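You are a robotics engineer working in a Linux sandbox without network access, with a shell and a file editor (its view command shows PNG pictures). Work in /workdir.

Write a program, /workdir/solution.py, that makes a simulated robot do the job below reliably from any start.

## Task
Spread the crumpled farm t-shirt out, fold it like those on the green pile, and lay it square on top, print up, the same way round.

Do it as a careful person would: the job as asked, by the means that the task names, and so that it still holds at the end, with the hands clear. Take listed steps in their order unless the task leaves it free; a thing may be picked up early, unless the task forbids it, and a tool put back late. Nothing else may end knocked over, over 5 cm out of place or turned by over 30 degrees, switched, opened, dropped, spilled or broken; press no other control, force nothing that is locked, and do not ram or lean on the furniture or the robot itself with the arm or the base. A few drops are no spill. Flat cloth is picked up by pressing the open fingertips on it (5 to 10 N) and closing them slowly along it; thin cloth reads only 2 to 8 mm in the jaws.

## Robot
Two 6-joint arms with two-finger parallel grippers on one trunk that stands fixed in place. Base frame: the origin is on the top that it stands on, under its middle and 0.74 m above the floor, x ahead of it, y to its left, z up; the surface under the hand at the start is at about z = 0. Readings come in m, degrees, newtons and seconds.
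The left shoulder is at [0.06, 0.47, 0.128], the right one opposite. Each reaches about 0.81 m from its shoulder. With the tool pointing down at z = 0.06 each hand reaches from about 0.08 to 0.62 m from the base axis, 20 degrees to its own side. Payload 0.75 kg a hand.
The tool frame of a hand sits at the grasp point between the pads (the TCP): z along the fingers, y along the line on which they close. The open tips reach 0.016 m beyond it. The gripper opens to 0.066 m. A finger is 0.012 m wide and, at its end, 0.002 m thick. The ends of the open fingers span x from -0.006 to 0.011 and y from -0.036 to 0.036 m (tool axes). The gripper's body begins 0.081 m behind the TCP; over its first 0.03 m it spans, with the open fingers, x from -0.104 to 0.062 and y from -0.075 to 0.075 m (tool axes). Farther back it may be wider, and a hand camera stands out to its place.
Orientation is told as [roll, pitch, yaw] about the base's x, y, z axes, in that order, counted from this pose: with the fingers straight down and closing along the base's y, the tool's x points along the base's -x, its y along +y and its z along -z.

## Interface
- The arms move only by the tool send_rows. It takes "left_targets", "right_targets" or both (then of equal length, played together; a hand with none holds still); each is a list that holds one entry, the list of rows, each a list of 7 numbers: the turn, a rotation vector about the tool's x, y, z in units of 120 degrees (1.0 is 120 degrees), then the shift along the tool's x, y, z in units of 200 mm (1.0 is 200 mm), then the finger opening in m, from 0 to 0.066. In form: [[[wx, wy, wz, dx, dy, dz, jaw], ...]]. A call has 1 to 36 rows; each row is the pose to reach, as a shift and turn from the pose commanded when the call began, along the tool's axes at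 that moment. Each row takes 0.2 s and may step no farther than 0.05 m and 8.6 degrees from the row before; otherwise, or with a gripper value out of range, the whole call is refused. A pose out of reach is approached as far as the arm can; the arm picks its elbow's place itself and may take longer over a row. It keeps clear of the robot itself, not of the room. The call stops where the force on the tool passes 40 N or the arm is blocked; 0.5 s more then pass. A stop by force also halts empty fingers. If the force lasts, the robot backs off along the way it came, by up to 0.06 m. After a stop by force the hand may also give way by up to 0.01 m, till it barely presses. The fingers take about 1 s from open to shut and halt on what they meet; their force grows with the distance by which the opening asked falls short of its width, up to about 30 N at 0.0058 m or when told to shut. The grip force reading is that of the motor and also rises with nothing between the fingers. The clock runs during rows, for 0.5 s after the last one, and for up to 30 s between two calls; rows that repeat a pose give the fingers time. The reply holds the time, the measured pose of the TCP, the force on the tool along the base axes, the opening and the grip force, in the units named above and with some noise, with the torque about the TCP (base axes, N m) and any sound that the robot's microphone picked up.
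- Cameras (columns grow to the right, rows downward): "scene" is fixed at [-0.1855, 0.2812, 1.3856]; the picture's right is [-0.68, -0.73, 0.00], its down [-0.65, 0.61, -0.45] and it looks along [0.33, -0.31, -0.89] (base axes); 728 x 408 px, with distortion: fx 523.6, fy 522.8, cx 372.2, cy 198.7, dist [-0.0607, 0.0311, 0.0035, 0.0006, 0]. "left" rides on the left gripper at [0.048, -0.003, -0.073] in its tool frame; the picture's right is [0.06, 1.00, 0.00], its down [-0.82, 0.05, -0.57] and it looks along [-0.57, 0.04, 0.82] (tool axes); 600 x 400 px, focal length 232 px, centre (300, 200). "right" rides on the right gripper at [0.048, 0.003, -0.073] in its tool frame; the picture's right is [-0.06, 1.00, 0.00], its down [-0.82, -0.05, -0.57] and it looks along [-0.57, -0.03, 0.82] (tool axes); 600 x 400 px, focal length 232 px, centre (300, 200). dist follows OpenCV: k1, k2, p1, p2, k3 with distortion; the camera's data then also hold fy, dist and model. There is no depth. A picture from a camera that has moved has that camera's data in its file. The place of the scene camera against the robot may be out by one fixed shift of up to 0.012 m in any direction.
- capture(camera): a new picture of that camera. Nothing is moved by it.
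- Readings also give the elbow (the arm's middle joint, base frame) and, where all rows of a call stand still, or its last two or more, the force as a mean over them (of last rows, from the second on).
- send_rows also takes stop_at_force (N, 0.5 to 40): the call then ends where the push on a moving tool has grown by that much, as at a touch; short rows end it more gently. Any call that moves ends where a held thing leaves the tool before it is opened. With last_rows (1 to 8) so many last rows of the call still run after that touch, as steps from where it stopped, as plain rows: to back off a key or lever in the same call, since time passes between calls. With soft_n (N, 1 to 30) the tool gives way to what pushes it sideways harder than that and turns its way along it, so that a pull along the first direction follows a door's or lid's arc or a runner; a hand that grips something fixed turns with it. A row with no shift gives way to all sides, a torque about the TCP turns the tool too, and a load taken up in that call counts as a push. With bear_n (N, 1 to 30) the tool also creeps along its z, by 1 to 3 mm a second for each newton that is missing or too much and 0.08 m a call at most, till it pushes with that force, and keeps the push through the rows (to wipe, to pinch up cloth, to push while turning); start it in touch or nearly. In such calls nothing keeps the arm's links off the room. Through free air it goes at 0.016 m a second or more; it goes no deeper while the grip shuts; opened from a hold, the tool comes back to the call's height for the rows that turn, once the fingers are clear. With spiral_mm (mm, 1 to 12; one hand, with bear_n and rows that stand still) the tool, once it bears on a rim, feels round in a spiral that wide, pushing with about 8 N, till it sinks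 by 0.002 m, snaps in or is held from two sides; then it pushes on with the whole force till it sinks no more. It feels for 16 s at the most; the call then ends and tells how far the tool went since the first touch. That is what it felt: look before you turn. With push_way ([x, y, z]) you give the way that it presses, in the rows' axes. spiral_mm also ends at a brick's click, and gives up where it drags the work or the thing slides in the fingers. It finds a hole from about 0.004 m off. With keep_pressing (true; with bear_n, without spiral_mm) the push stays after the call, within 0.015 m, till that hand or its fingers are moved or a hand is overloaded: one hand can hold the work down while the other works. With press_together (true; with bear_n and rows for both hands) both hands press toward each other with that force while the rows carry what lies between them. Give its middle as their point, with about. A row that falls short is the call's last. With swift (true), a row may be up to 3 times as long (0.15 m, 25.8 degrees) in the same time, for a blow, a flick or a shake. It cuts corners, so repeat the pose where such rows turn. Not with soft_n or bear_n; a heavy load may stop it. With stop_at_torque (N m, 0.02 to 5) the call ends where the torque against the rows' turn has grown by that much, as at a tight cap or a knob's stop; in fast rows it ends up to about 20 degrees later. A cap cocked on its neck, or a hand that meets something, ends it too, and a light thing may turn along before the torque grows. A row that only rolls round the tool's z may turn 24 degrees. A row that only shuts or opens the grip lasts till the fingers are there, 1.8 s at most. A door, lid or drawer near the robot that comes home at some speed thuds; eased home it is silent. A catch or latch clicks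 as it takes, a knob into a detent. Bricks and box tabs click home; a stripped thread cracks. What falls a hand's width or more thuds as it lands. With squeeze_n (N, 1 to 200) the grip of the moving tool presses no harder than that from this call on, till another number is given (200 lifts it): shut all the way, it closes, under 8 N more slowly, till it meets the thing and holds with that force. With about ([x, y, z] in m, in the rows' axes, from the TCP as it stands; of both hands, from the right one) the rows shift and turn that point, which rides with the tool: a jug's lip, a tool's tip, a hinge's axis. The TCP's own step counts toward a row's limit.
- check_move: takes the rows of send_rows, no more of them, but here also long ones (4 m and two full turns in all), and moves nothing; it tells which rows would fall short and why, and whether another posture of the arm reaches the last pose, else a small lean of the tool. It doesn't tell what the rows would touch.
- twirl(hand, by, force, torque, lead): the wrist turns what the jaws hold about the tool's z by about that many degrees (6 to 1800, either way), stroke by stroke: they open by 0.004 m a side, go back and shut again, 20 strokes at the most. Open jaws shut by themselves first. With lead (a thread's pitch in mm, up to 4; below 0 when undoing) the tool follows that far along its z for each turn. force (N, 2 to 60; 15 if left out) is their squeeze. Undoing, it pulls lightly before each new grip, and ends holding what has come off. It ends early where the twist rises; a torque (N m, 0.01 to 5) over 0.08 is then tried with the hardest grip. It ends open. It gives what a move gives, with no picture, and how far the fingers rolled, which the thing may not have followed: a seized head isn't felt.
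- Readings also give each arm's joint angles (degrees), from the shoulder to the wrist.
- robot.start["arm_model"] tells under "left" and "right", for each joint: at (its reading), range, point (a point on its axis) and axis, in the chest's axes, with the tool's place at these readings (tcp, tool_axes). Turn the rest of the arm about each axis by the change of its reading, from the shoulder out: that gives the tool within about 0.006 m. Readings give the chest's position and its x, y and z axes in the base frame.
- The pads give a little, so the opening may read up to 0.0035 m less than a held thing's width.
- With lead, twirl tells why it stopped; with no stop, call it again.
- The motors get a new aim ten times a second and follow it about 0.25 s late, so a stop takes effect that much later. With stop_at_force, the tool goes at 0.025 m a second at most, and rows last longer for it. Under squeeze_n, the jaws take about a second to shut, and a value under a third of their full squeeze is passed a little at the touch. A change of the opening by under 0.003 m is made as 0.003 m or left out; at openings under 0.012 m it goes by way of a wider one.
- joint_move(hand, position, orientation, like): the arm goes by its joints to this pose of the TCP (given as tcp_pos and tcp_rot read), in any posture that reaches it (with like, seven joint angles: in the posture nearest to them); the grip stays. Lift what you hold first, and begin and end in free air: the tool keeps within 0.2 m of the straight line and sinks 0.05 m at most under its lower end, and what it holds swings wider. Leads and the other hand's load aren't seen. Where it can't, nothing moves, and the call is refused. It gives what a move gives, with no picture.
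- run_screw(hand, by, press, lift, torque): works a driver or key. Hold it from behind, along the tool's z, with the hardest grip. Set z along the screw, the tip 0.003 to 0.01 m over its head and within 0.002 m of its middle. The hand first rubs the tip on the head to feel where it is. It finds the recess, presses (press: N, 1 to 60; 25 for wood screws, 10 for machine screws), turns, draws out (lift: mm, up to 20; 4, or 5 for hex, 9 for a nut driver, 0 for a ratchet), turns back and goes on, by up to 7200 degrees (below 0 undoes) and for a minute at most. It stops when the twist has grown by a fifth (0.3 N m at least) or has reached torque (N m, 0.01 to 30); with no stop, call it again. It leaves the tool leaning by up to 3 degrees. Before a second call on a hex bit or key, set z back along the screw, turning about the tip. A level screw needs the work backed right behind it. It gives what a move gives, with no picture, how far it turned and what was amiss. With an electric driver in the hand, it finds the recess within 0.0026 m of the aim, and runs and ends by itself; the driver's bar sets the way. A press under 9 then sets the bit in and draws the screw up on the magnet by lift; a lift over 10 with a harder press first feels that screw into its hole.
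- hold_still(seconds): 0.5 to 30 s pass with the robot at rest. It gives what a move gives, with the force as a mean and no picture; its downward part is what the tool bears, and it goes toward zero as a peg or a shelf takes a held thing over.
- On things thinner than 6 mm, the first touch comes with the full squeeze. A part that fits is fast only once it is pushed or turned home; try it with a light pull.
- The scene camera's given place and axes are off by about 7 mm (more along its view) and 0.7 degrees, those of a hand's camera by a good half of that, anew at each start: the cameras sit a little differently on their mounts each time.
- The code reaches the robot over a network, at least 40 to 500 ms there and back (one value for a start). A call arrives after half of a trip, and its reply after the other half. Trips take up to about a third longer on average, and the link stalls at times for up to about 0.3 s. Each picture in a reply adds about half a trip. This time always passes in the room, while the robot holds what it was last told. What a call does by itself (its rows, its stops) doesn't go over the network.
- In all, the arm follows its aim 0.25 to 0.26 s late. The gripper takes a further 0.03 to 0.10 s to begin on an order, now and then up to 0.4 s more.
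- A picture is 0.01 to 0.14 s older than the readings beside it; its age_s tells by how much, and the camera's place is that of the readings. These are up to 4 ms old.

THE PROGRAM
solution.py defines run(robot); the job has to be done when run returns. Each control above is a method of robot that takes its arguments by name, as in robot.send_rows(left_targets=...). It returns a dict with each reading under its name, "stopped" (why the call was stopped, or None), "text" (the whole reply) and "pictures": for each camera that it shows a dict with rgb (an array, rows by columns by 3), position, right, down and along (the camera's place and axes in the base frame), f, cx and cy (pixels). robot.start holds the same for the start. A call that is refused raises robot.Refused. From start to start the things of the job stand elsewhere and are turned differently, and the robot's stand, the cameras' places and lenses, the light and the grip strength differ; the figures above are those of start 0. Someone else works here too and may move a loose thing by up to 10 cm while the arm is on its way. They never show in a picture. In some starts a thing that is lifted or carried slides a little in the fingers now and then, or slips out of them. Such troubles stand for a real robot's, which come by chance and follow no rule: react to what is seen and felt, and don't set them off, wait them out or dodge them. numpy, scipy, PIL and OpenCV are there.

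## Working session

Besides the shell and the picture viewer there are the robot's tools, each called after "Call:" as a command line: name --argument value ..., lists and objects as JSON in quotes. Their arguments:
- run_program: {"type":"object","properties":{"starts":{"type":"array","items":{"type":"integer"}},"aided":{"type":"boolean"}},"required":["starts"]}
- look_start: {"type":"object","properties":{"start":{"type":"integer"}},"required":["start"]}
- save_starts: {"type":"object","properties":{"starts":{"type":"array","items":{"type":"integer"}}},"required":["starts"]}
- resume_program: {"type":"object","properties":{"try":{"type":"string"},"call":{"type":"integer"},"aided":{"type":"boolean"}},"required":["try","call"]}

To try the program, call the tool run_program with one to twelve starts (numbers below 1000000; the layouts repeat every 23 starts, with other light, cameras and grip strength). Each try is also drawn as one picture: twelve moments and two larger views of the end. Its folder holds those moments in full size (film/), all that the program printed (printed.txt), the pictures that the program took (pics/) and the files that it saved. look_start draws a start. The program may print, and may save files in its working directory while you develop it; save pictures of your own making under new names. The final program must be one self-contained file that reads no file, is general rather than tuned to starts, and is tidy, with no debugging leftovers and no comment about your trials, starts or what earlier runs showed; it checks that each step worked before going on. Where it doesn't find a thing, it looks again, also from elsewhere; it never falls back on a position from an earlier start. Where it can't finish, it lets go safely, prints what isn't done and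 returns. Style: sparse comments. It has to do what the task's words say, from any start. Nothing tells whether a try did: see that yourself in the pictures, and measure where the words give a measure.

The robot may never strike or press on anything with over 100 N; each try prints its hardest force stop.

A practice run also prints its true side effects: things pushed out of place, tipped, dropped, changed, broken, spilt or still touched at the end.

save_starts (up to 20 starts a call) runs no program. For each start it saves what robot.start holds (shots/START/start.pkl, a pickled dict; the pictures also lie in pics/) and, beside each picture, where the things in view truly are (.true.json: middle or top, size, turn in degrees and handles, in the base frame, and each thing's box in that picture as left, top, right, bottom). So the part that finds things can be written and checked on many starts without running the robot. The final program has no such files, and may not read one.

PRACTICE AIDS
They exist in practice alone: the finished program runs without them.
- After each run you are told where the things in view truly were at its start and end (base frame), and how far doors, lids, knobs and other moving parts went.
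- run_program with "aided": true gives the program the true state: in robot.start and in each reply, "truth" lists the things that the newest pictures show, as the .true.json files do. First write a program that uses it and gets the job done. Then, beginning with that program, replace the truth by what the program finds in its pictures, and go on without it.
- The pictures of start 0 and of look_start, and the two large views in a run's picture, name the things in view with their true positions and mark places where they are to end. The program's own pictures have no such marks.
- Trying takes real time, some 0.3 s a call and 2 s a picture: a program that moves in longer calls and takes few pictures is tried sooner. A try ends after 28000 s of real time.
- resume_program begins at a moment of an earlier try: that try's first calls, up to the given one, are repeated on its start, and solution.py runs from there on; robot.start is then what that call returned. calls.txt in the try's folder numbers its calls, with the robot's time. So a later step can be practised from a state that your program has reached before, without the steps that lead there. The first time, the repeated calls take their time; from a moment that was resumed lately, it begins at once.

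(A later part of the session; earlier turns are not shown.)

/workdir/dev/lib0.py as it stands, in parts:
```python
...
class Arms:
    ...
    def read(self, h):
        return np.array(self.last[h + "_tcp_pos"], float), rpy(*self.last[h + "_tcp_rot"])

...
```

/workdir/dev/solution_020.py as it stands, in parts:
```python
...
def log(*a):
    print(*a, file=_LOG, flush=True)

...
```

View /workdir/v/a.jpg

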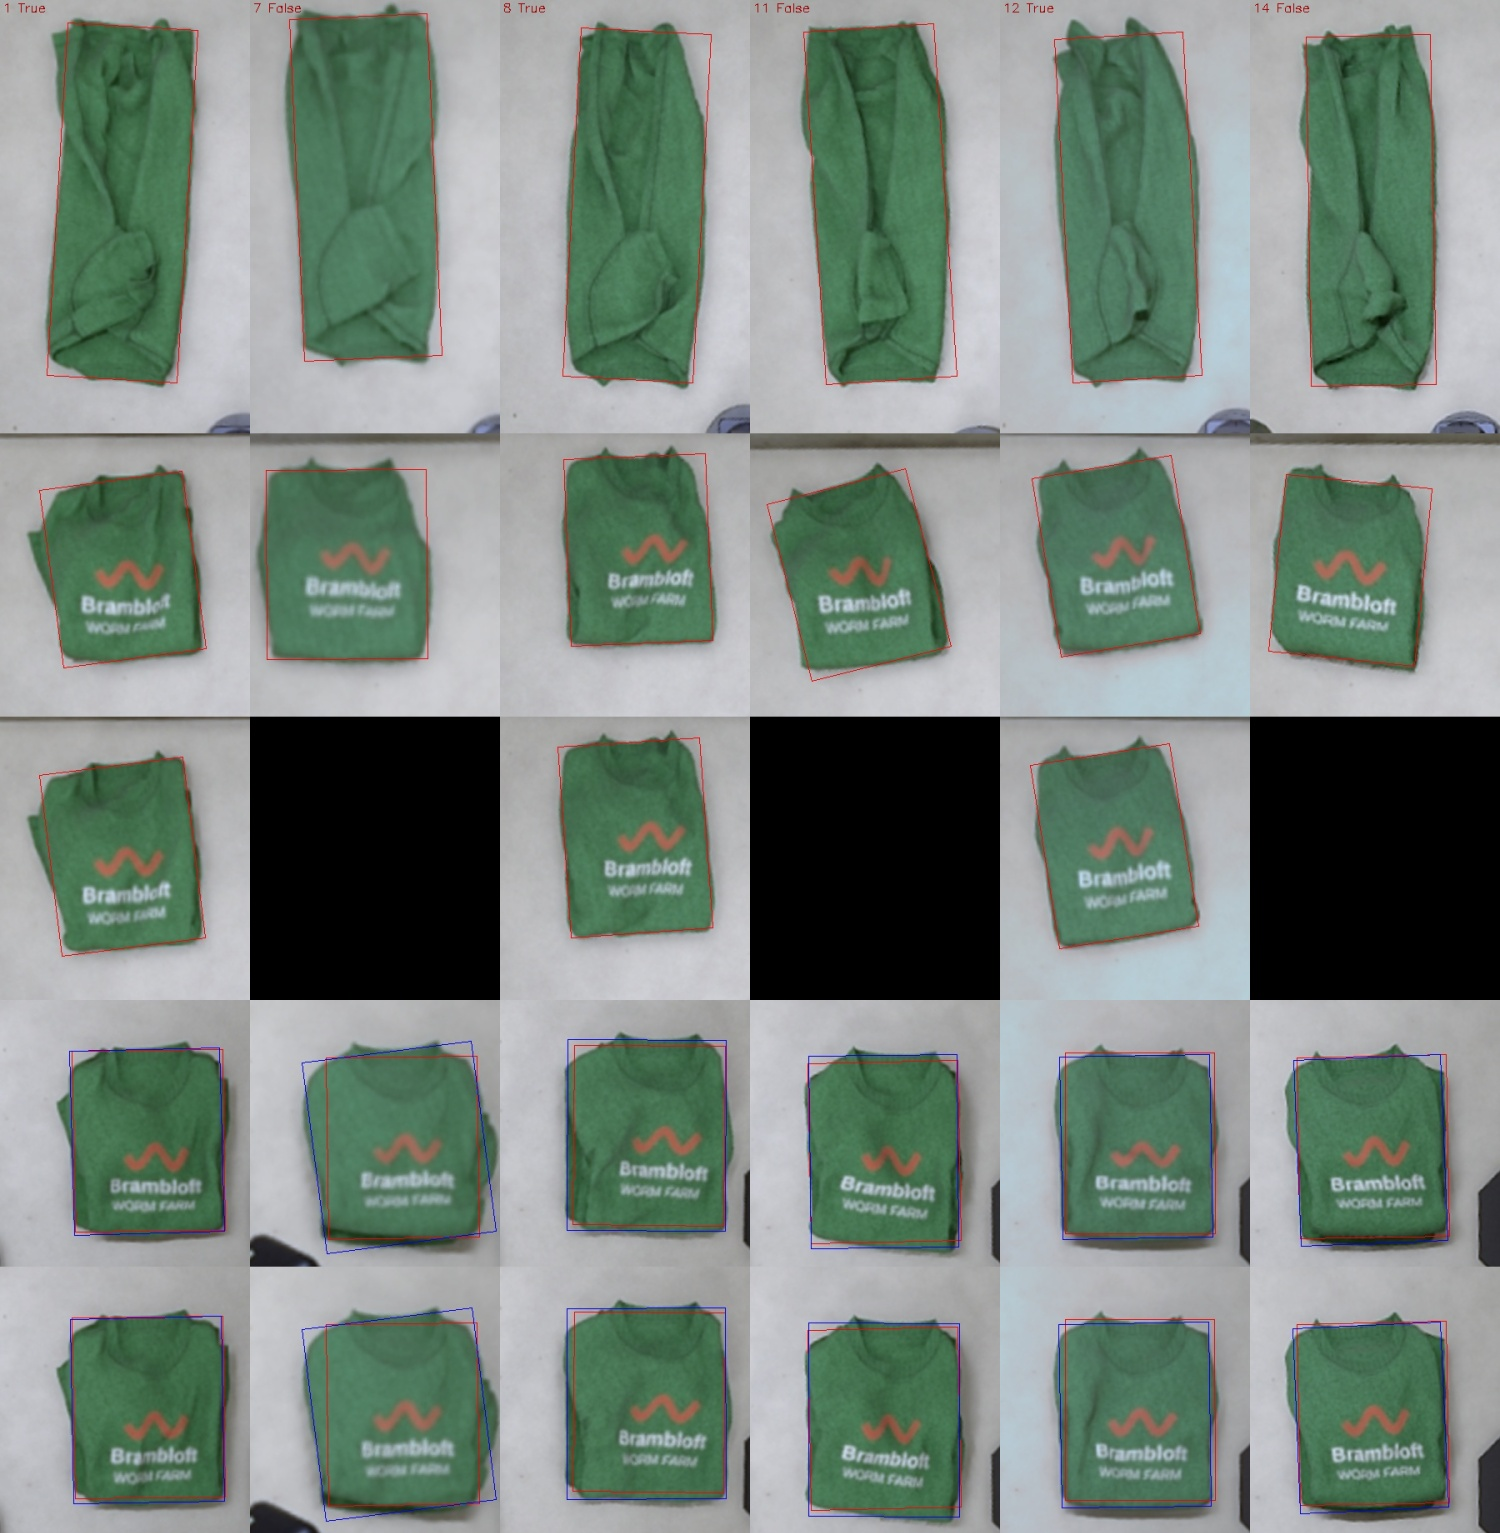

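View /workdir/v/b.jpg

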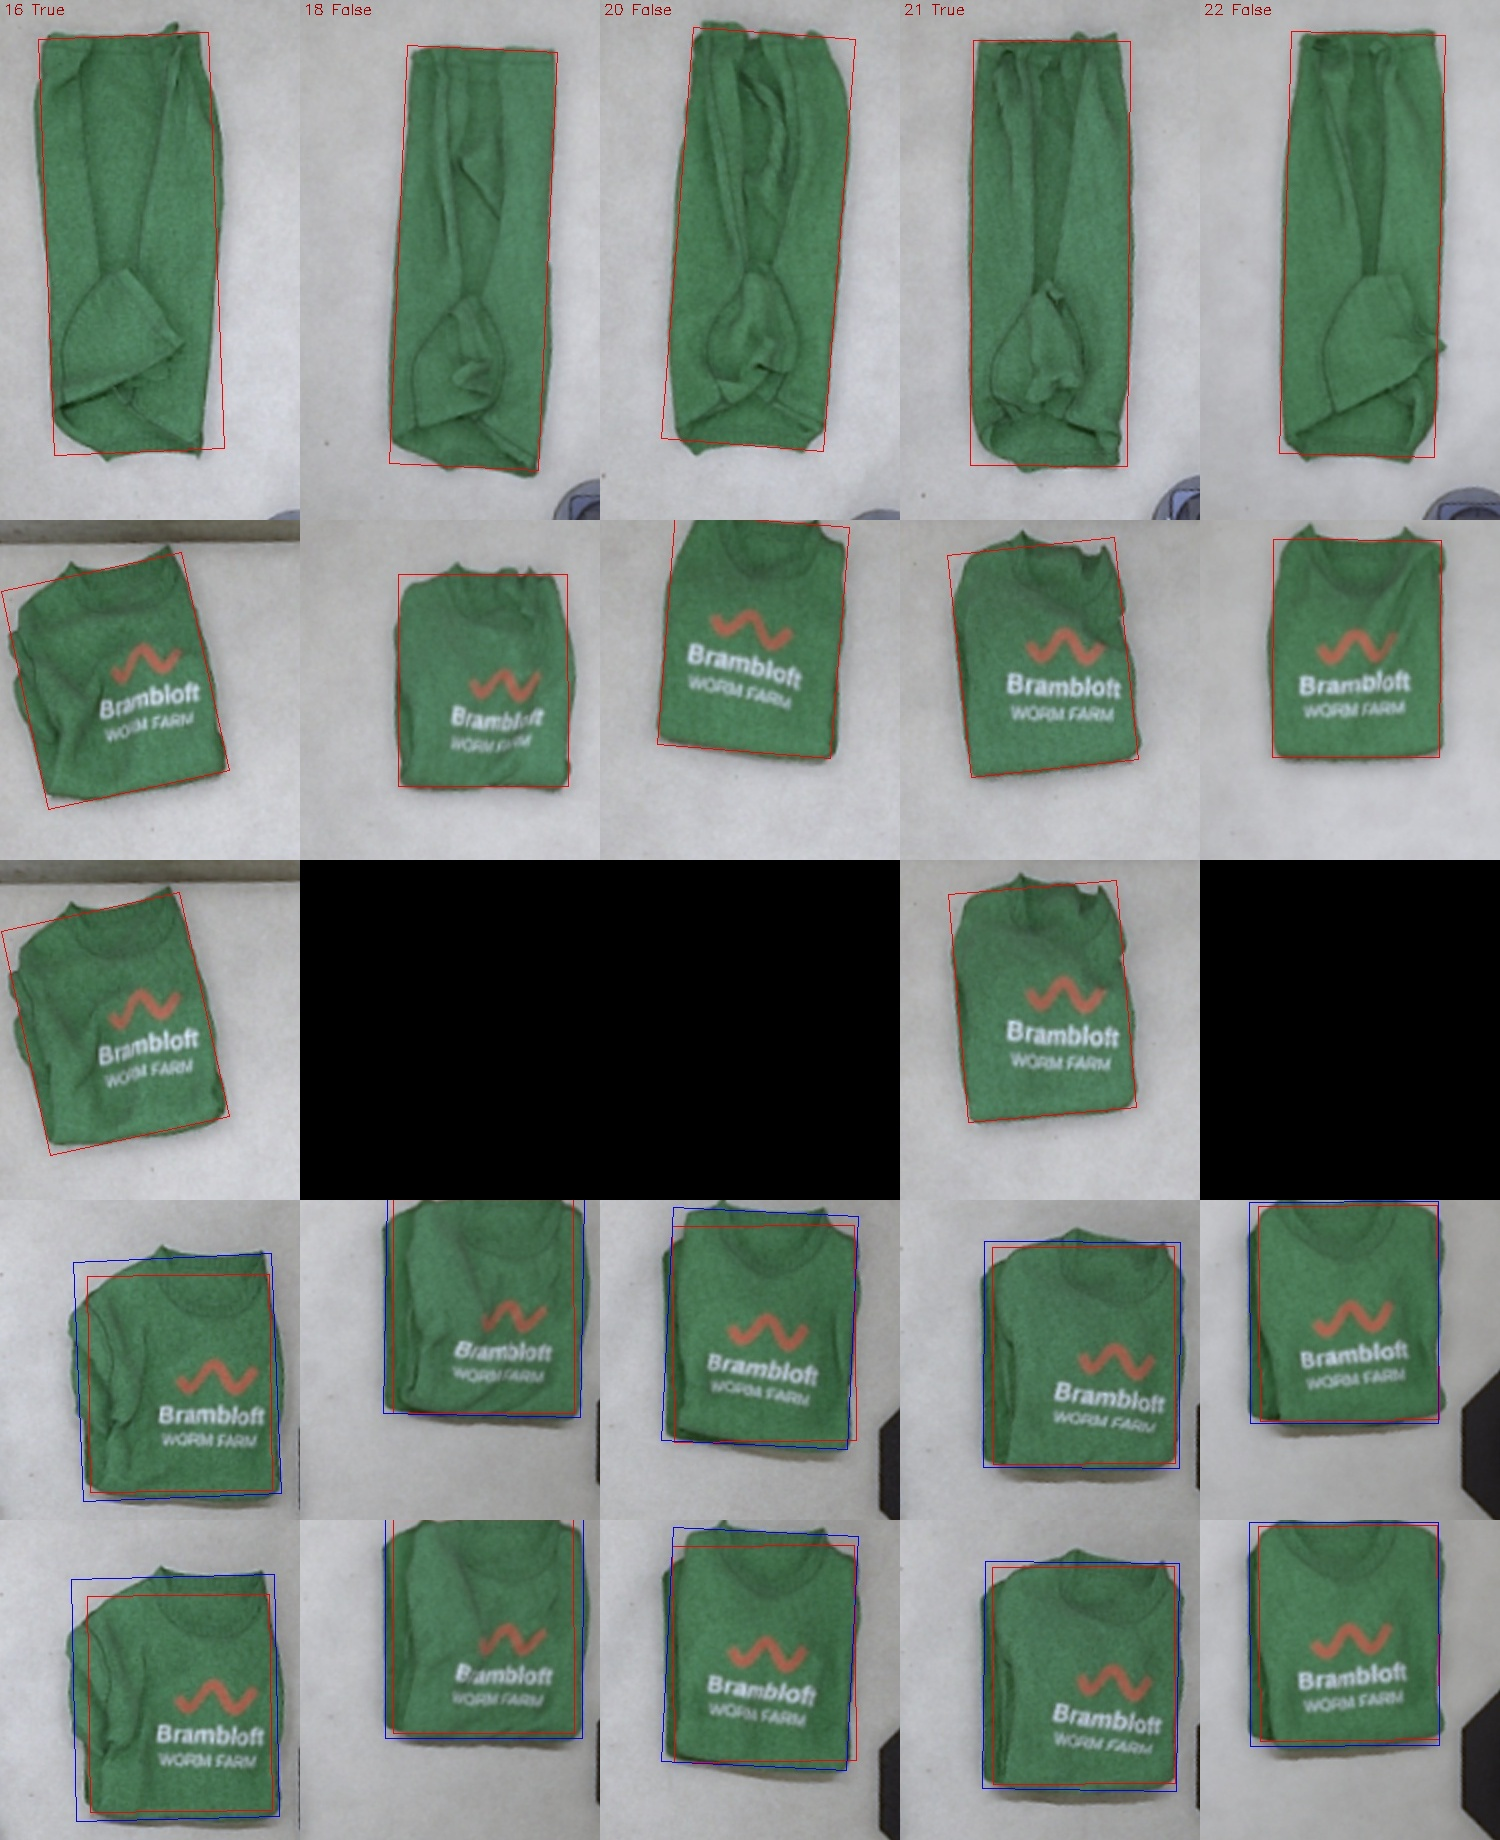

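```bash
cd /workdir; cat > /tmp/fit.py <<'E'
import re,glob,numpy as np
np.set_printoptions(suppress=True,linewidth=220)
print('run st | R: v wide hemprof | L: v wide prof | strip packet printaside top final')
for d in sorted(glob.glob('/workdir/runs/02[0-9]_start*'),key=lambda d:(d.split('/')[-1][:3],int(d.split('start')[1]))):
    cur={}; top=0
    try: L=open(d+'/log.txt').read().split('\n')
    except FileNotFoundError: continue
    for l in L:
        t=l.split()
        if ' pic scene' in l and l.endswith(')'): top=float(t[-1][:-1])
        if l.startswith('   sleeve'): side=t[1]; cur['v'+side]=float(t[3]); cur['u'+side]=float(t[2])
        if l.startswith('   too wide'): cur['w'+side]=float(t[2])
        if l.startswith('   PROFILE fold_hem'): cur['p'+t[2]]=np.array(t[-7:],float)
        if l.startswith('STRIP'): cur['strip']=float(re.findall(r'[\d.]+',l)[-1])
        if l.startswith('PACKET') and 'strip' in cur:
            m=re.match(r'PACKET \[.*?\] \S+ \[(.*?)\].*print \[(.*?)\] (\S+)',l); sz=np.array(m[1].split(),float); pr=np.array(m[2].split(),float)
            g=lambda k: cur.get(k,np.nan)
            print(d.split('/')[-1].ljust(12),'R %.0f %4.0f'%(1e3*g('v1'),1e3*g('w1')),g('p1').astype(int) if 'p1' in cur else '','L %.0f %4.0f'%(1e3*g('v-1'),1e3*g('w-1')),g('p-1').astype(int) if 'p-1' in cur else '','S %.0f P %.0f aside %4.0f like %s top %.0f'%(1e3*cur['strip'],1e3*sz[1],1e3*pr[1],m[3],1e3*top)); cur={}
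E
python /tmp/fit.py 2>/dev/null; cat dev/old/f_job_021.py | grep -n 'STRIP_HALF' ; grep -n 'STRIP_HALF' dev/solution_020.py
```

```text
run st | R: v wide hemprof | L: v wide prof | strip packet printaside top final
020_start1   R 241   -0 [ 87 102  94  92  92  89  84] L 191    1 [53 62 70 74 76 80 79] S 164 P 174 aside  -12 like 0.93 top 51
020_start7   R 243  -14 [86 95 87 85 81 75 69] L 186   10 [79 93 97 97 97 97 88] S 179 P 205 aside  -16 like 0.96 top 45
020_start8   R 198    7 [ 76  91 100 102  97  98  93] L 184    6 [74 69 74 76 75 73 75] S 170 P 184 aside   -2 like 0.91 top 55
020_start11  R 209    6 [75 93 96 98 95 92 85] L 237   -8 [46 61 66 69 69 69 67] S 160 P 171 aside   -3 like 0.95 top 58
020_start14  R 234   -9 [71 80 95 98 95 92 87] L 238    1 [59 75 78 78 77 77 75] S 168 P 197 aside   -8 like 0.95 top 44
020_start16  R 233   -6 [80 91 94 91 93 90 87] L 227   -6 [79 76 77 74 71 74 72] S 165 P 186 aside  -15 like 0.92 top 55
020_start18  R 240    6 [79 90 93 95 96 99 98] L 235   -7 [51 51 62 64 65 67 65] S 159 P 171 aside   -1 like 0.96 top 55
020_start19  R 214   -7 [87 92 96 94 92 87 81] L 185    8 [61 75 81 83 82 84 79] S 172 P 185 aside  -10 like 0.93 top 55
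020_start20  R 207   15 [71 91 95 96 96 94 85] L 231   -3 [59 66 72 74 73 75 74] S 164 P 180 aside   -2 like 0.96 top 45
020_start21  R 245  -10 [86 74 74 76 74 71 68] L 237  nan [ 81 100 129 144 206 219 156] S 142 P 153 aside    0 like 0.86 top 56
020_start22  R 197    7 [ 75  97 100  94  89  80  83] L 184  -15 [67 84 93 92 85 75 73] S 176 P 201 aside   -5 like 0.91 top 49
021_start0   R 224   -9 [74 79 90 90 89 87 83] L 234  nan [57 69 71 71 69 71 68] S 156 P 168 aside   -8 like 0.93 top 44
021_start2   R 195   20 [59 78 86 88 87 84 75] L 237   -4 [57 69 78 78 78 80 76] S 160 P 173 aside   -4 like 0.92 top 51
021_start2   R 224    1 [82 91 87 86 90 89 85] L 238   -8 [68 69 72 71 73 76 77] S 160 P 182 aside   -8 like 0.88 top 51
021_start3   R 228    2 [82 90 96 94 93 86 78] L 192  -13 [63 64 72 70 66 62 57] S 156 P 175 aside    9 like 0.93 top 56
021_start4   R 242   -4 [65 76 83 84 84 82 79] L 236    0 [79 81 81 83 83 85 83] S 164 P 181 aside  -14 like 0.84 top 50
021_start4   R 194   34 [100  96  79  84  86  88  85] L 232    6 [78 92 90 87 85 84 80] S 171 P 186 aside  -11 like 0.88 top 48
021_start5   R 193   36 [ 96 100  99  97  95  93  89] L 201    6 [62 59 66 70 71 72 71] S 164 P 176 aside    5 like 0.95 top 43
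021_start6   R 237   -2 [ 74  99 102 100  97  94  93] L 227  -12 [82 64 67 67 65 67 64] S 162 P 188 aside    6 like 0.93 top 46
021_start9   R 200   22 [92 97 89 88 93 94 95] L 220   -5 [67 69 75 73 71 71 69] S 164 P 182 aside   -3 like 0.92 top 44
021_start9   R 187   19 [104 102  85  80  80  79  76] L 205   -4 [58 70 76 78 80 81 75] S 161 P 182 aside    3 like 0.96 top 46
021_start10  R 209   31 [73 76 88 92 95 97 94] L 217    6 [59 73 75 78 79 82 82] S 172 P 215 aside    1 like 0.95 top 43
021_start13  R 248    5 [70 90 94 95 91 89 81] L 236   -8 [75 57 64 67 70 72 74] S 160 P 174 aside   -2 like 0.94 top 49
021_start15  R 191   15 [ 83 103 101  95  90  85  77] L 186   -0 [62 75 80 82 79 74 88] S 172 P 189 aside    1 like 0.74 top 68
021_start15  R 233   -4 [76 91 91 88 86 85 80] L 233    3 [73 84 85 86 83 84 82] S 170 P 201 aside   -3 like 0.94 top 45
021_start17  R 189   -6 [ 72  97 103 104 102 101 100] L 180    7 [77 82 72 74 73 74 72] S 176 P 221 aside    6 like 0.88 top 42
021_start23  R 191   31 [96 96 93 95 92 91 85] L 183    4 [67 67 74 77 79 79 77] S 168 P 202 aside    0 like 0.96 top 39
022_start1   R 237   -4 [78 86 84 82 81 78 73] L 231   -4 [93 81 67 72 76 81 83] S 157 P 172 aside  -13 like 0.92 top 57
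022_start7   R 199   12 [81 89 82 84 84 81 74] L 233  -13 [71 88 87 81 79 79 78] S 165 P 193 aside  -13 like 0.95 top 44
022_start8   R 197   12 [64 81 87 84 82 77 67] L 225   -3 [56 63 75 78 79 83 82] S 156 P 171 aside  -21 like 0.88 top 63
022_start11  R 222   12 [60 84 86 89 84 82 77] L 186   -8 [77 82 74 73 70 66 63] S 157 P 172 aside  -13 like 0.93 top 59
022_start12  R 203    7 [69 78 88 85 82 79 73] L 189    7 [58 70 77 78 76 74 74] S 155 P 169 aside  -11 like 0.92 top 57
022_start14  R 195   12 [66 80 82 82 82 80 76] L 186    7 [69 74 64 67 71 71 66] S 150 P 176 aside   -9 like 0.94 top 46
022_start16  R 202  -12 [66 81 82 75 69 63 55] L 232    4 [ 93 101  98  95  95  96  95] S 170 P 185 aside  -35 like 0.88 top 55
022_start18  R 205   10 [82 81 76 77 80 80 75] L 214   -3 [61 64 71 74 75 78 77] S 149 P 169 aside  -22 like 0.84 top 65
022_start20  R 201   14 [114 101  87  80  80  83  82] L 204    8 [61 67 74 75 76 76 72] S 162 P 174 aside   -4 like 0.95 top 49
022_start21  R 242   -8 [65 77 76 77 73 69 61] L 184    9 [74 81 85 87 87 89 88] S 157 P 168 aside  -27 like 0.94 top 45
022_start22  R 200    5 [82 89 87 87 84 84 82] L 239   -7 [55 64 70 72 71 71 71] S 154 P 167 aside   -0 like 0.93 top 44
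4:STRIP_HALF = 0.079
196:    half = STRIP_HALF - 0.005 * turned_up
202:        half += np.clip(0.6 * (STRIP_HALF + 0.006 - other), -0.006, 0.012)
219:    if abs(corner[1]) < STRIP_HALF + 0.009:
222:    turn_over(worker, grip, frame.table([0.01 - 0.012 * side, side * (STRIP_HALF - 0.044 + 0.012 * side)]))
242:            elif abs(widest[1]) > STRIP_HALF + 0.032:
244:                worker.attempt(step, frame, side, widest, STRIP_HALF)
253:        if abs(widest[1]) > max(half[1] + 0.017, STRIP_HALF + 0.02):
837:STRIP_HALF = 0.079
1019:    inward, before, half = -side * frame.across, outline(mask), STRIP_HALF
1043:    if abs(corner[1]) < STRIP_HALF + 0.009:
1046:    turn_over(worker, grip, frame.table([0.01 - 0.012 * side, side * (STRIP_HALF - 0.044 + 0.012 * side)]))
1066:            elif abs(widest[1]) > STRIP_HALF + 0.032:
1068:                worker.attempt(step, frame, side, widest, STRIP_HALF)
1077:        if abs(widest[1]) > max(half[1] + 0.017, STRIP_HALF + 0.02):
1308:    H = STRIP_HALF
```

```bash
cd /workdir; python - <<'E'
import cv2,glob,numpy as np
cols=[]
for s in (8,16,18,21,14,22):
    col=[]
    h=sorted(glob.glob(f'runs/022_start{s}/s*_held.jpg'))[0]; n0=int(h.split('/s')[-1][:3])
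    for n in (n0-1,n0+1,n0+2,n0+4):
        f=glob.glob(f'runs/022_start{s}/s{n:03d}_*.jpg')[0]
        im=cv2.imread(f)[100:640,190:710].copy(); cv2.putText(im,f'{s} {f[-12:-4]}',(5,25),0,0.9,(0,0,200),2)
        col.append(cv2.resize(im,None,fx=0.6,fy=0.6,interpolation=cv2.INTER_AREA))
    cols.append(np.vstack(col))
cv2.imwrite('v/a.jpg',np.hstack(cols))
E
```

```text
(no output)
```

View /workdir/v/a.jpg

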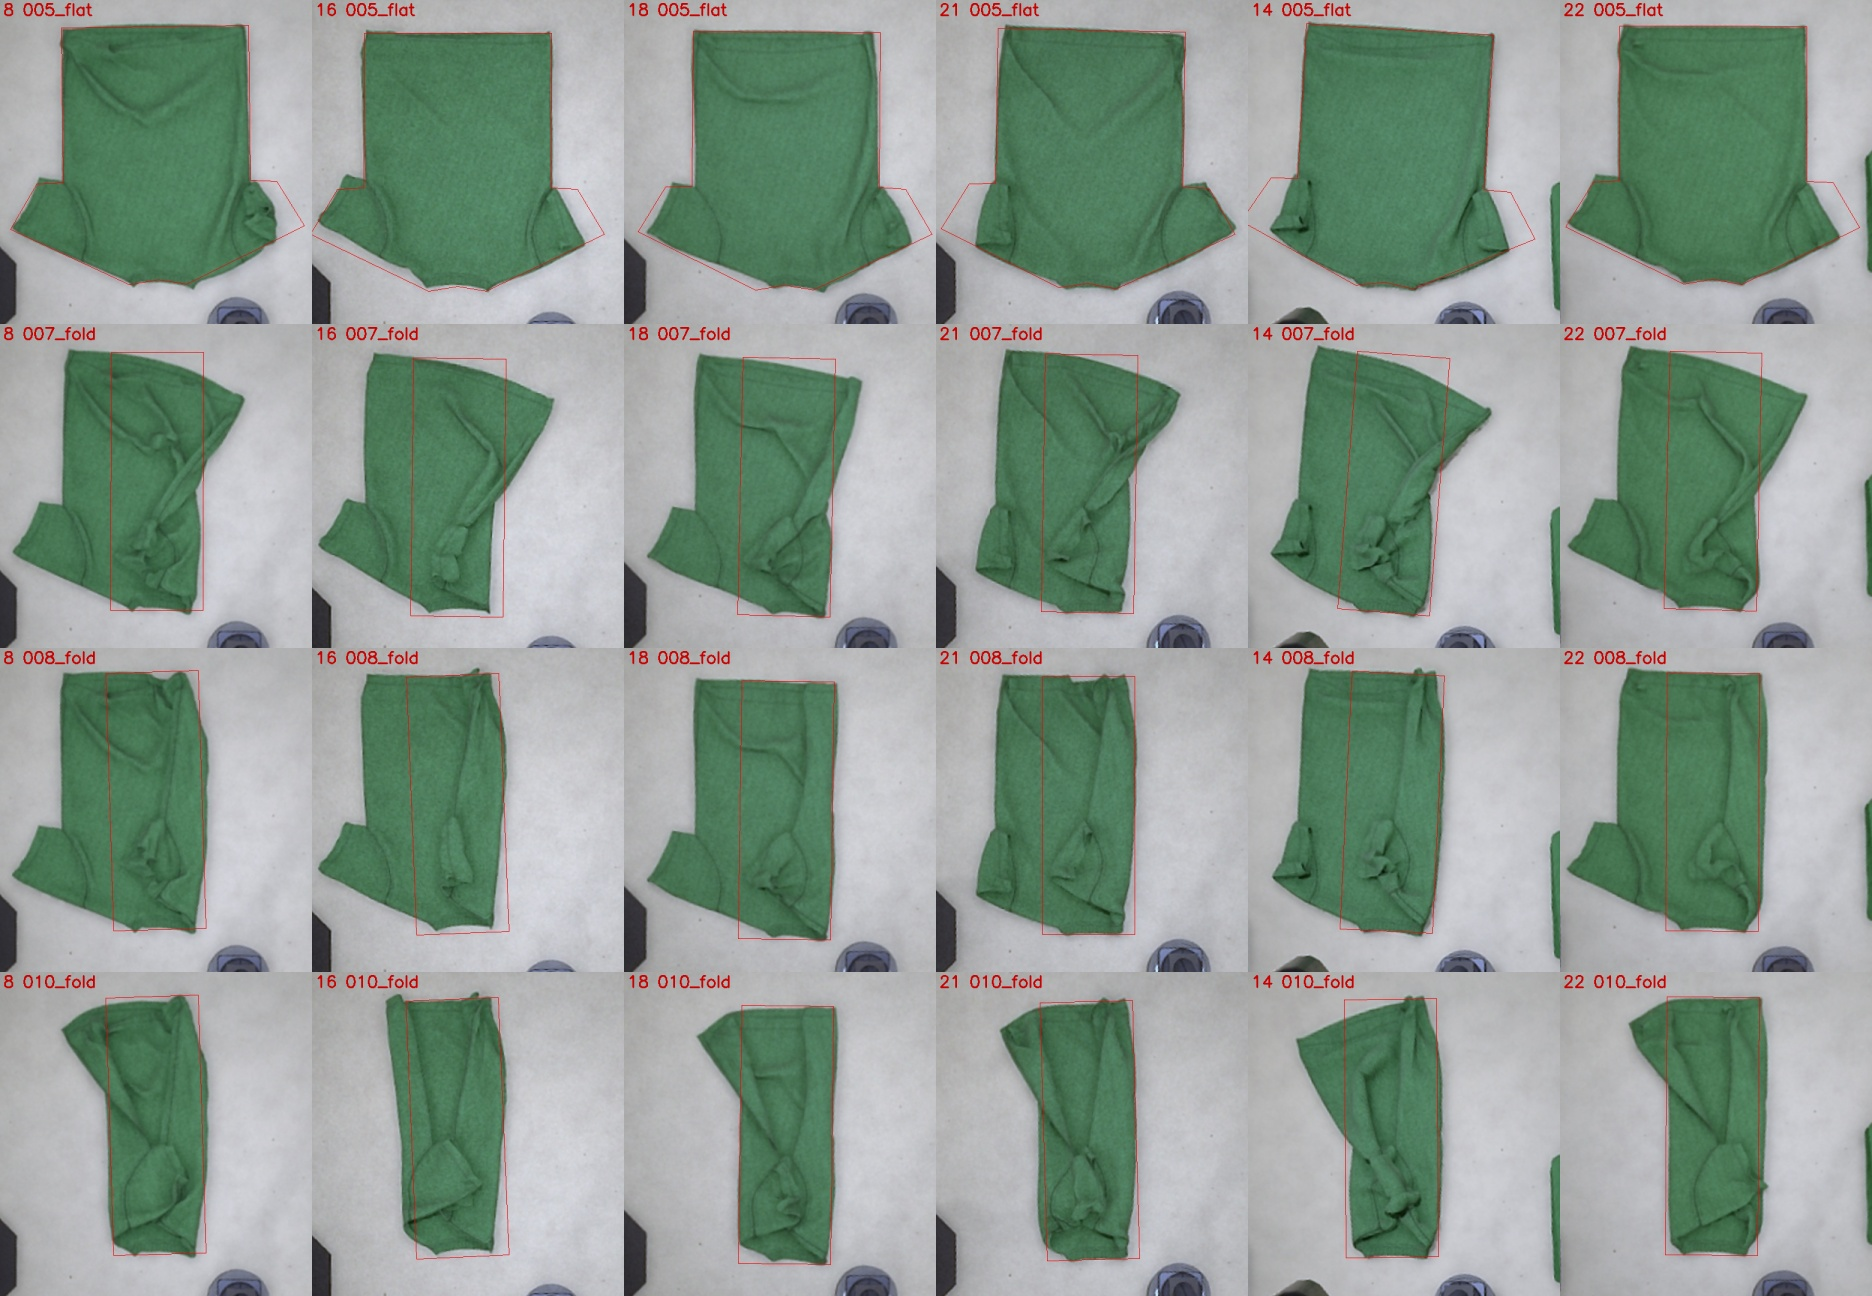

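```bash
cd /workdir; wc -l dev/*.py; cat build.sh
```

```text
   235 dev/a_arms.py
   280 dev/a_base.py
   135 dev/b_hands.py
   124 dev/b_view.py
   250 dev/c_hands.py
   185 dev/c_hands_e13.py
   167 dev/c_hands_e7.py
    75 dev/d_print.py
   168 dev/d_shape.py
    65 dev/dbg.py
    21 dev/dry.py
   418 dev/e10.py
   416 dev/e11.py
   483 dev/e12.py
   441 dev/e13.py
    47 dev/e2.py
    64 dev/e3.py
    87 dev/e4.py
    88 dev/e5.py
   158 dev/e6.py
   269 dev/e7.py
   334 dev/e8.py
   410 dev/e9.py
     6 dev/ed.py
   475 dev/f_job.py
    39 dev/fake.py
    87 dev/lib0.py
  1077 dev/solution_015.py
  1159 dev/solution_019.py
  1327 dev/solution_020.py
  1348 dev/solution_021.py
  1400 dev/solution_022.py
     8 dev/var.py
    45 dev/x1.py
 11891 total
#!/bin/bash
# ./build.sh -> dev build; ./build.sh final -> tidy build
cd /workdir; P="dev/a_arms.py dev/b_view.py dev/d_shape.py dev/d_print.py dev/c_hands.py dev/f_job.py"
if [ "$1" = final ]; then cat $P | grep -v '# DBG' > solution.py; else cat $P dev/dbg.py dev/var.py > solution.py; fi
```

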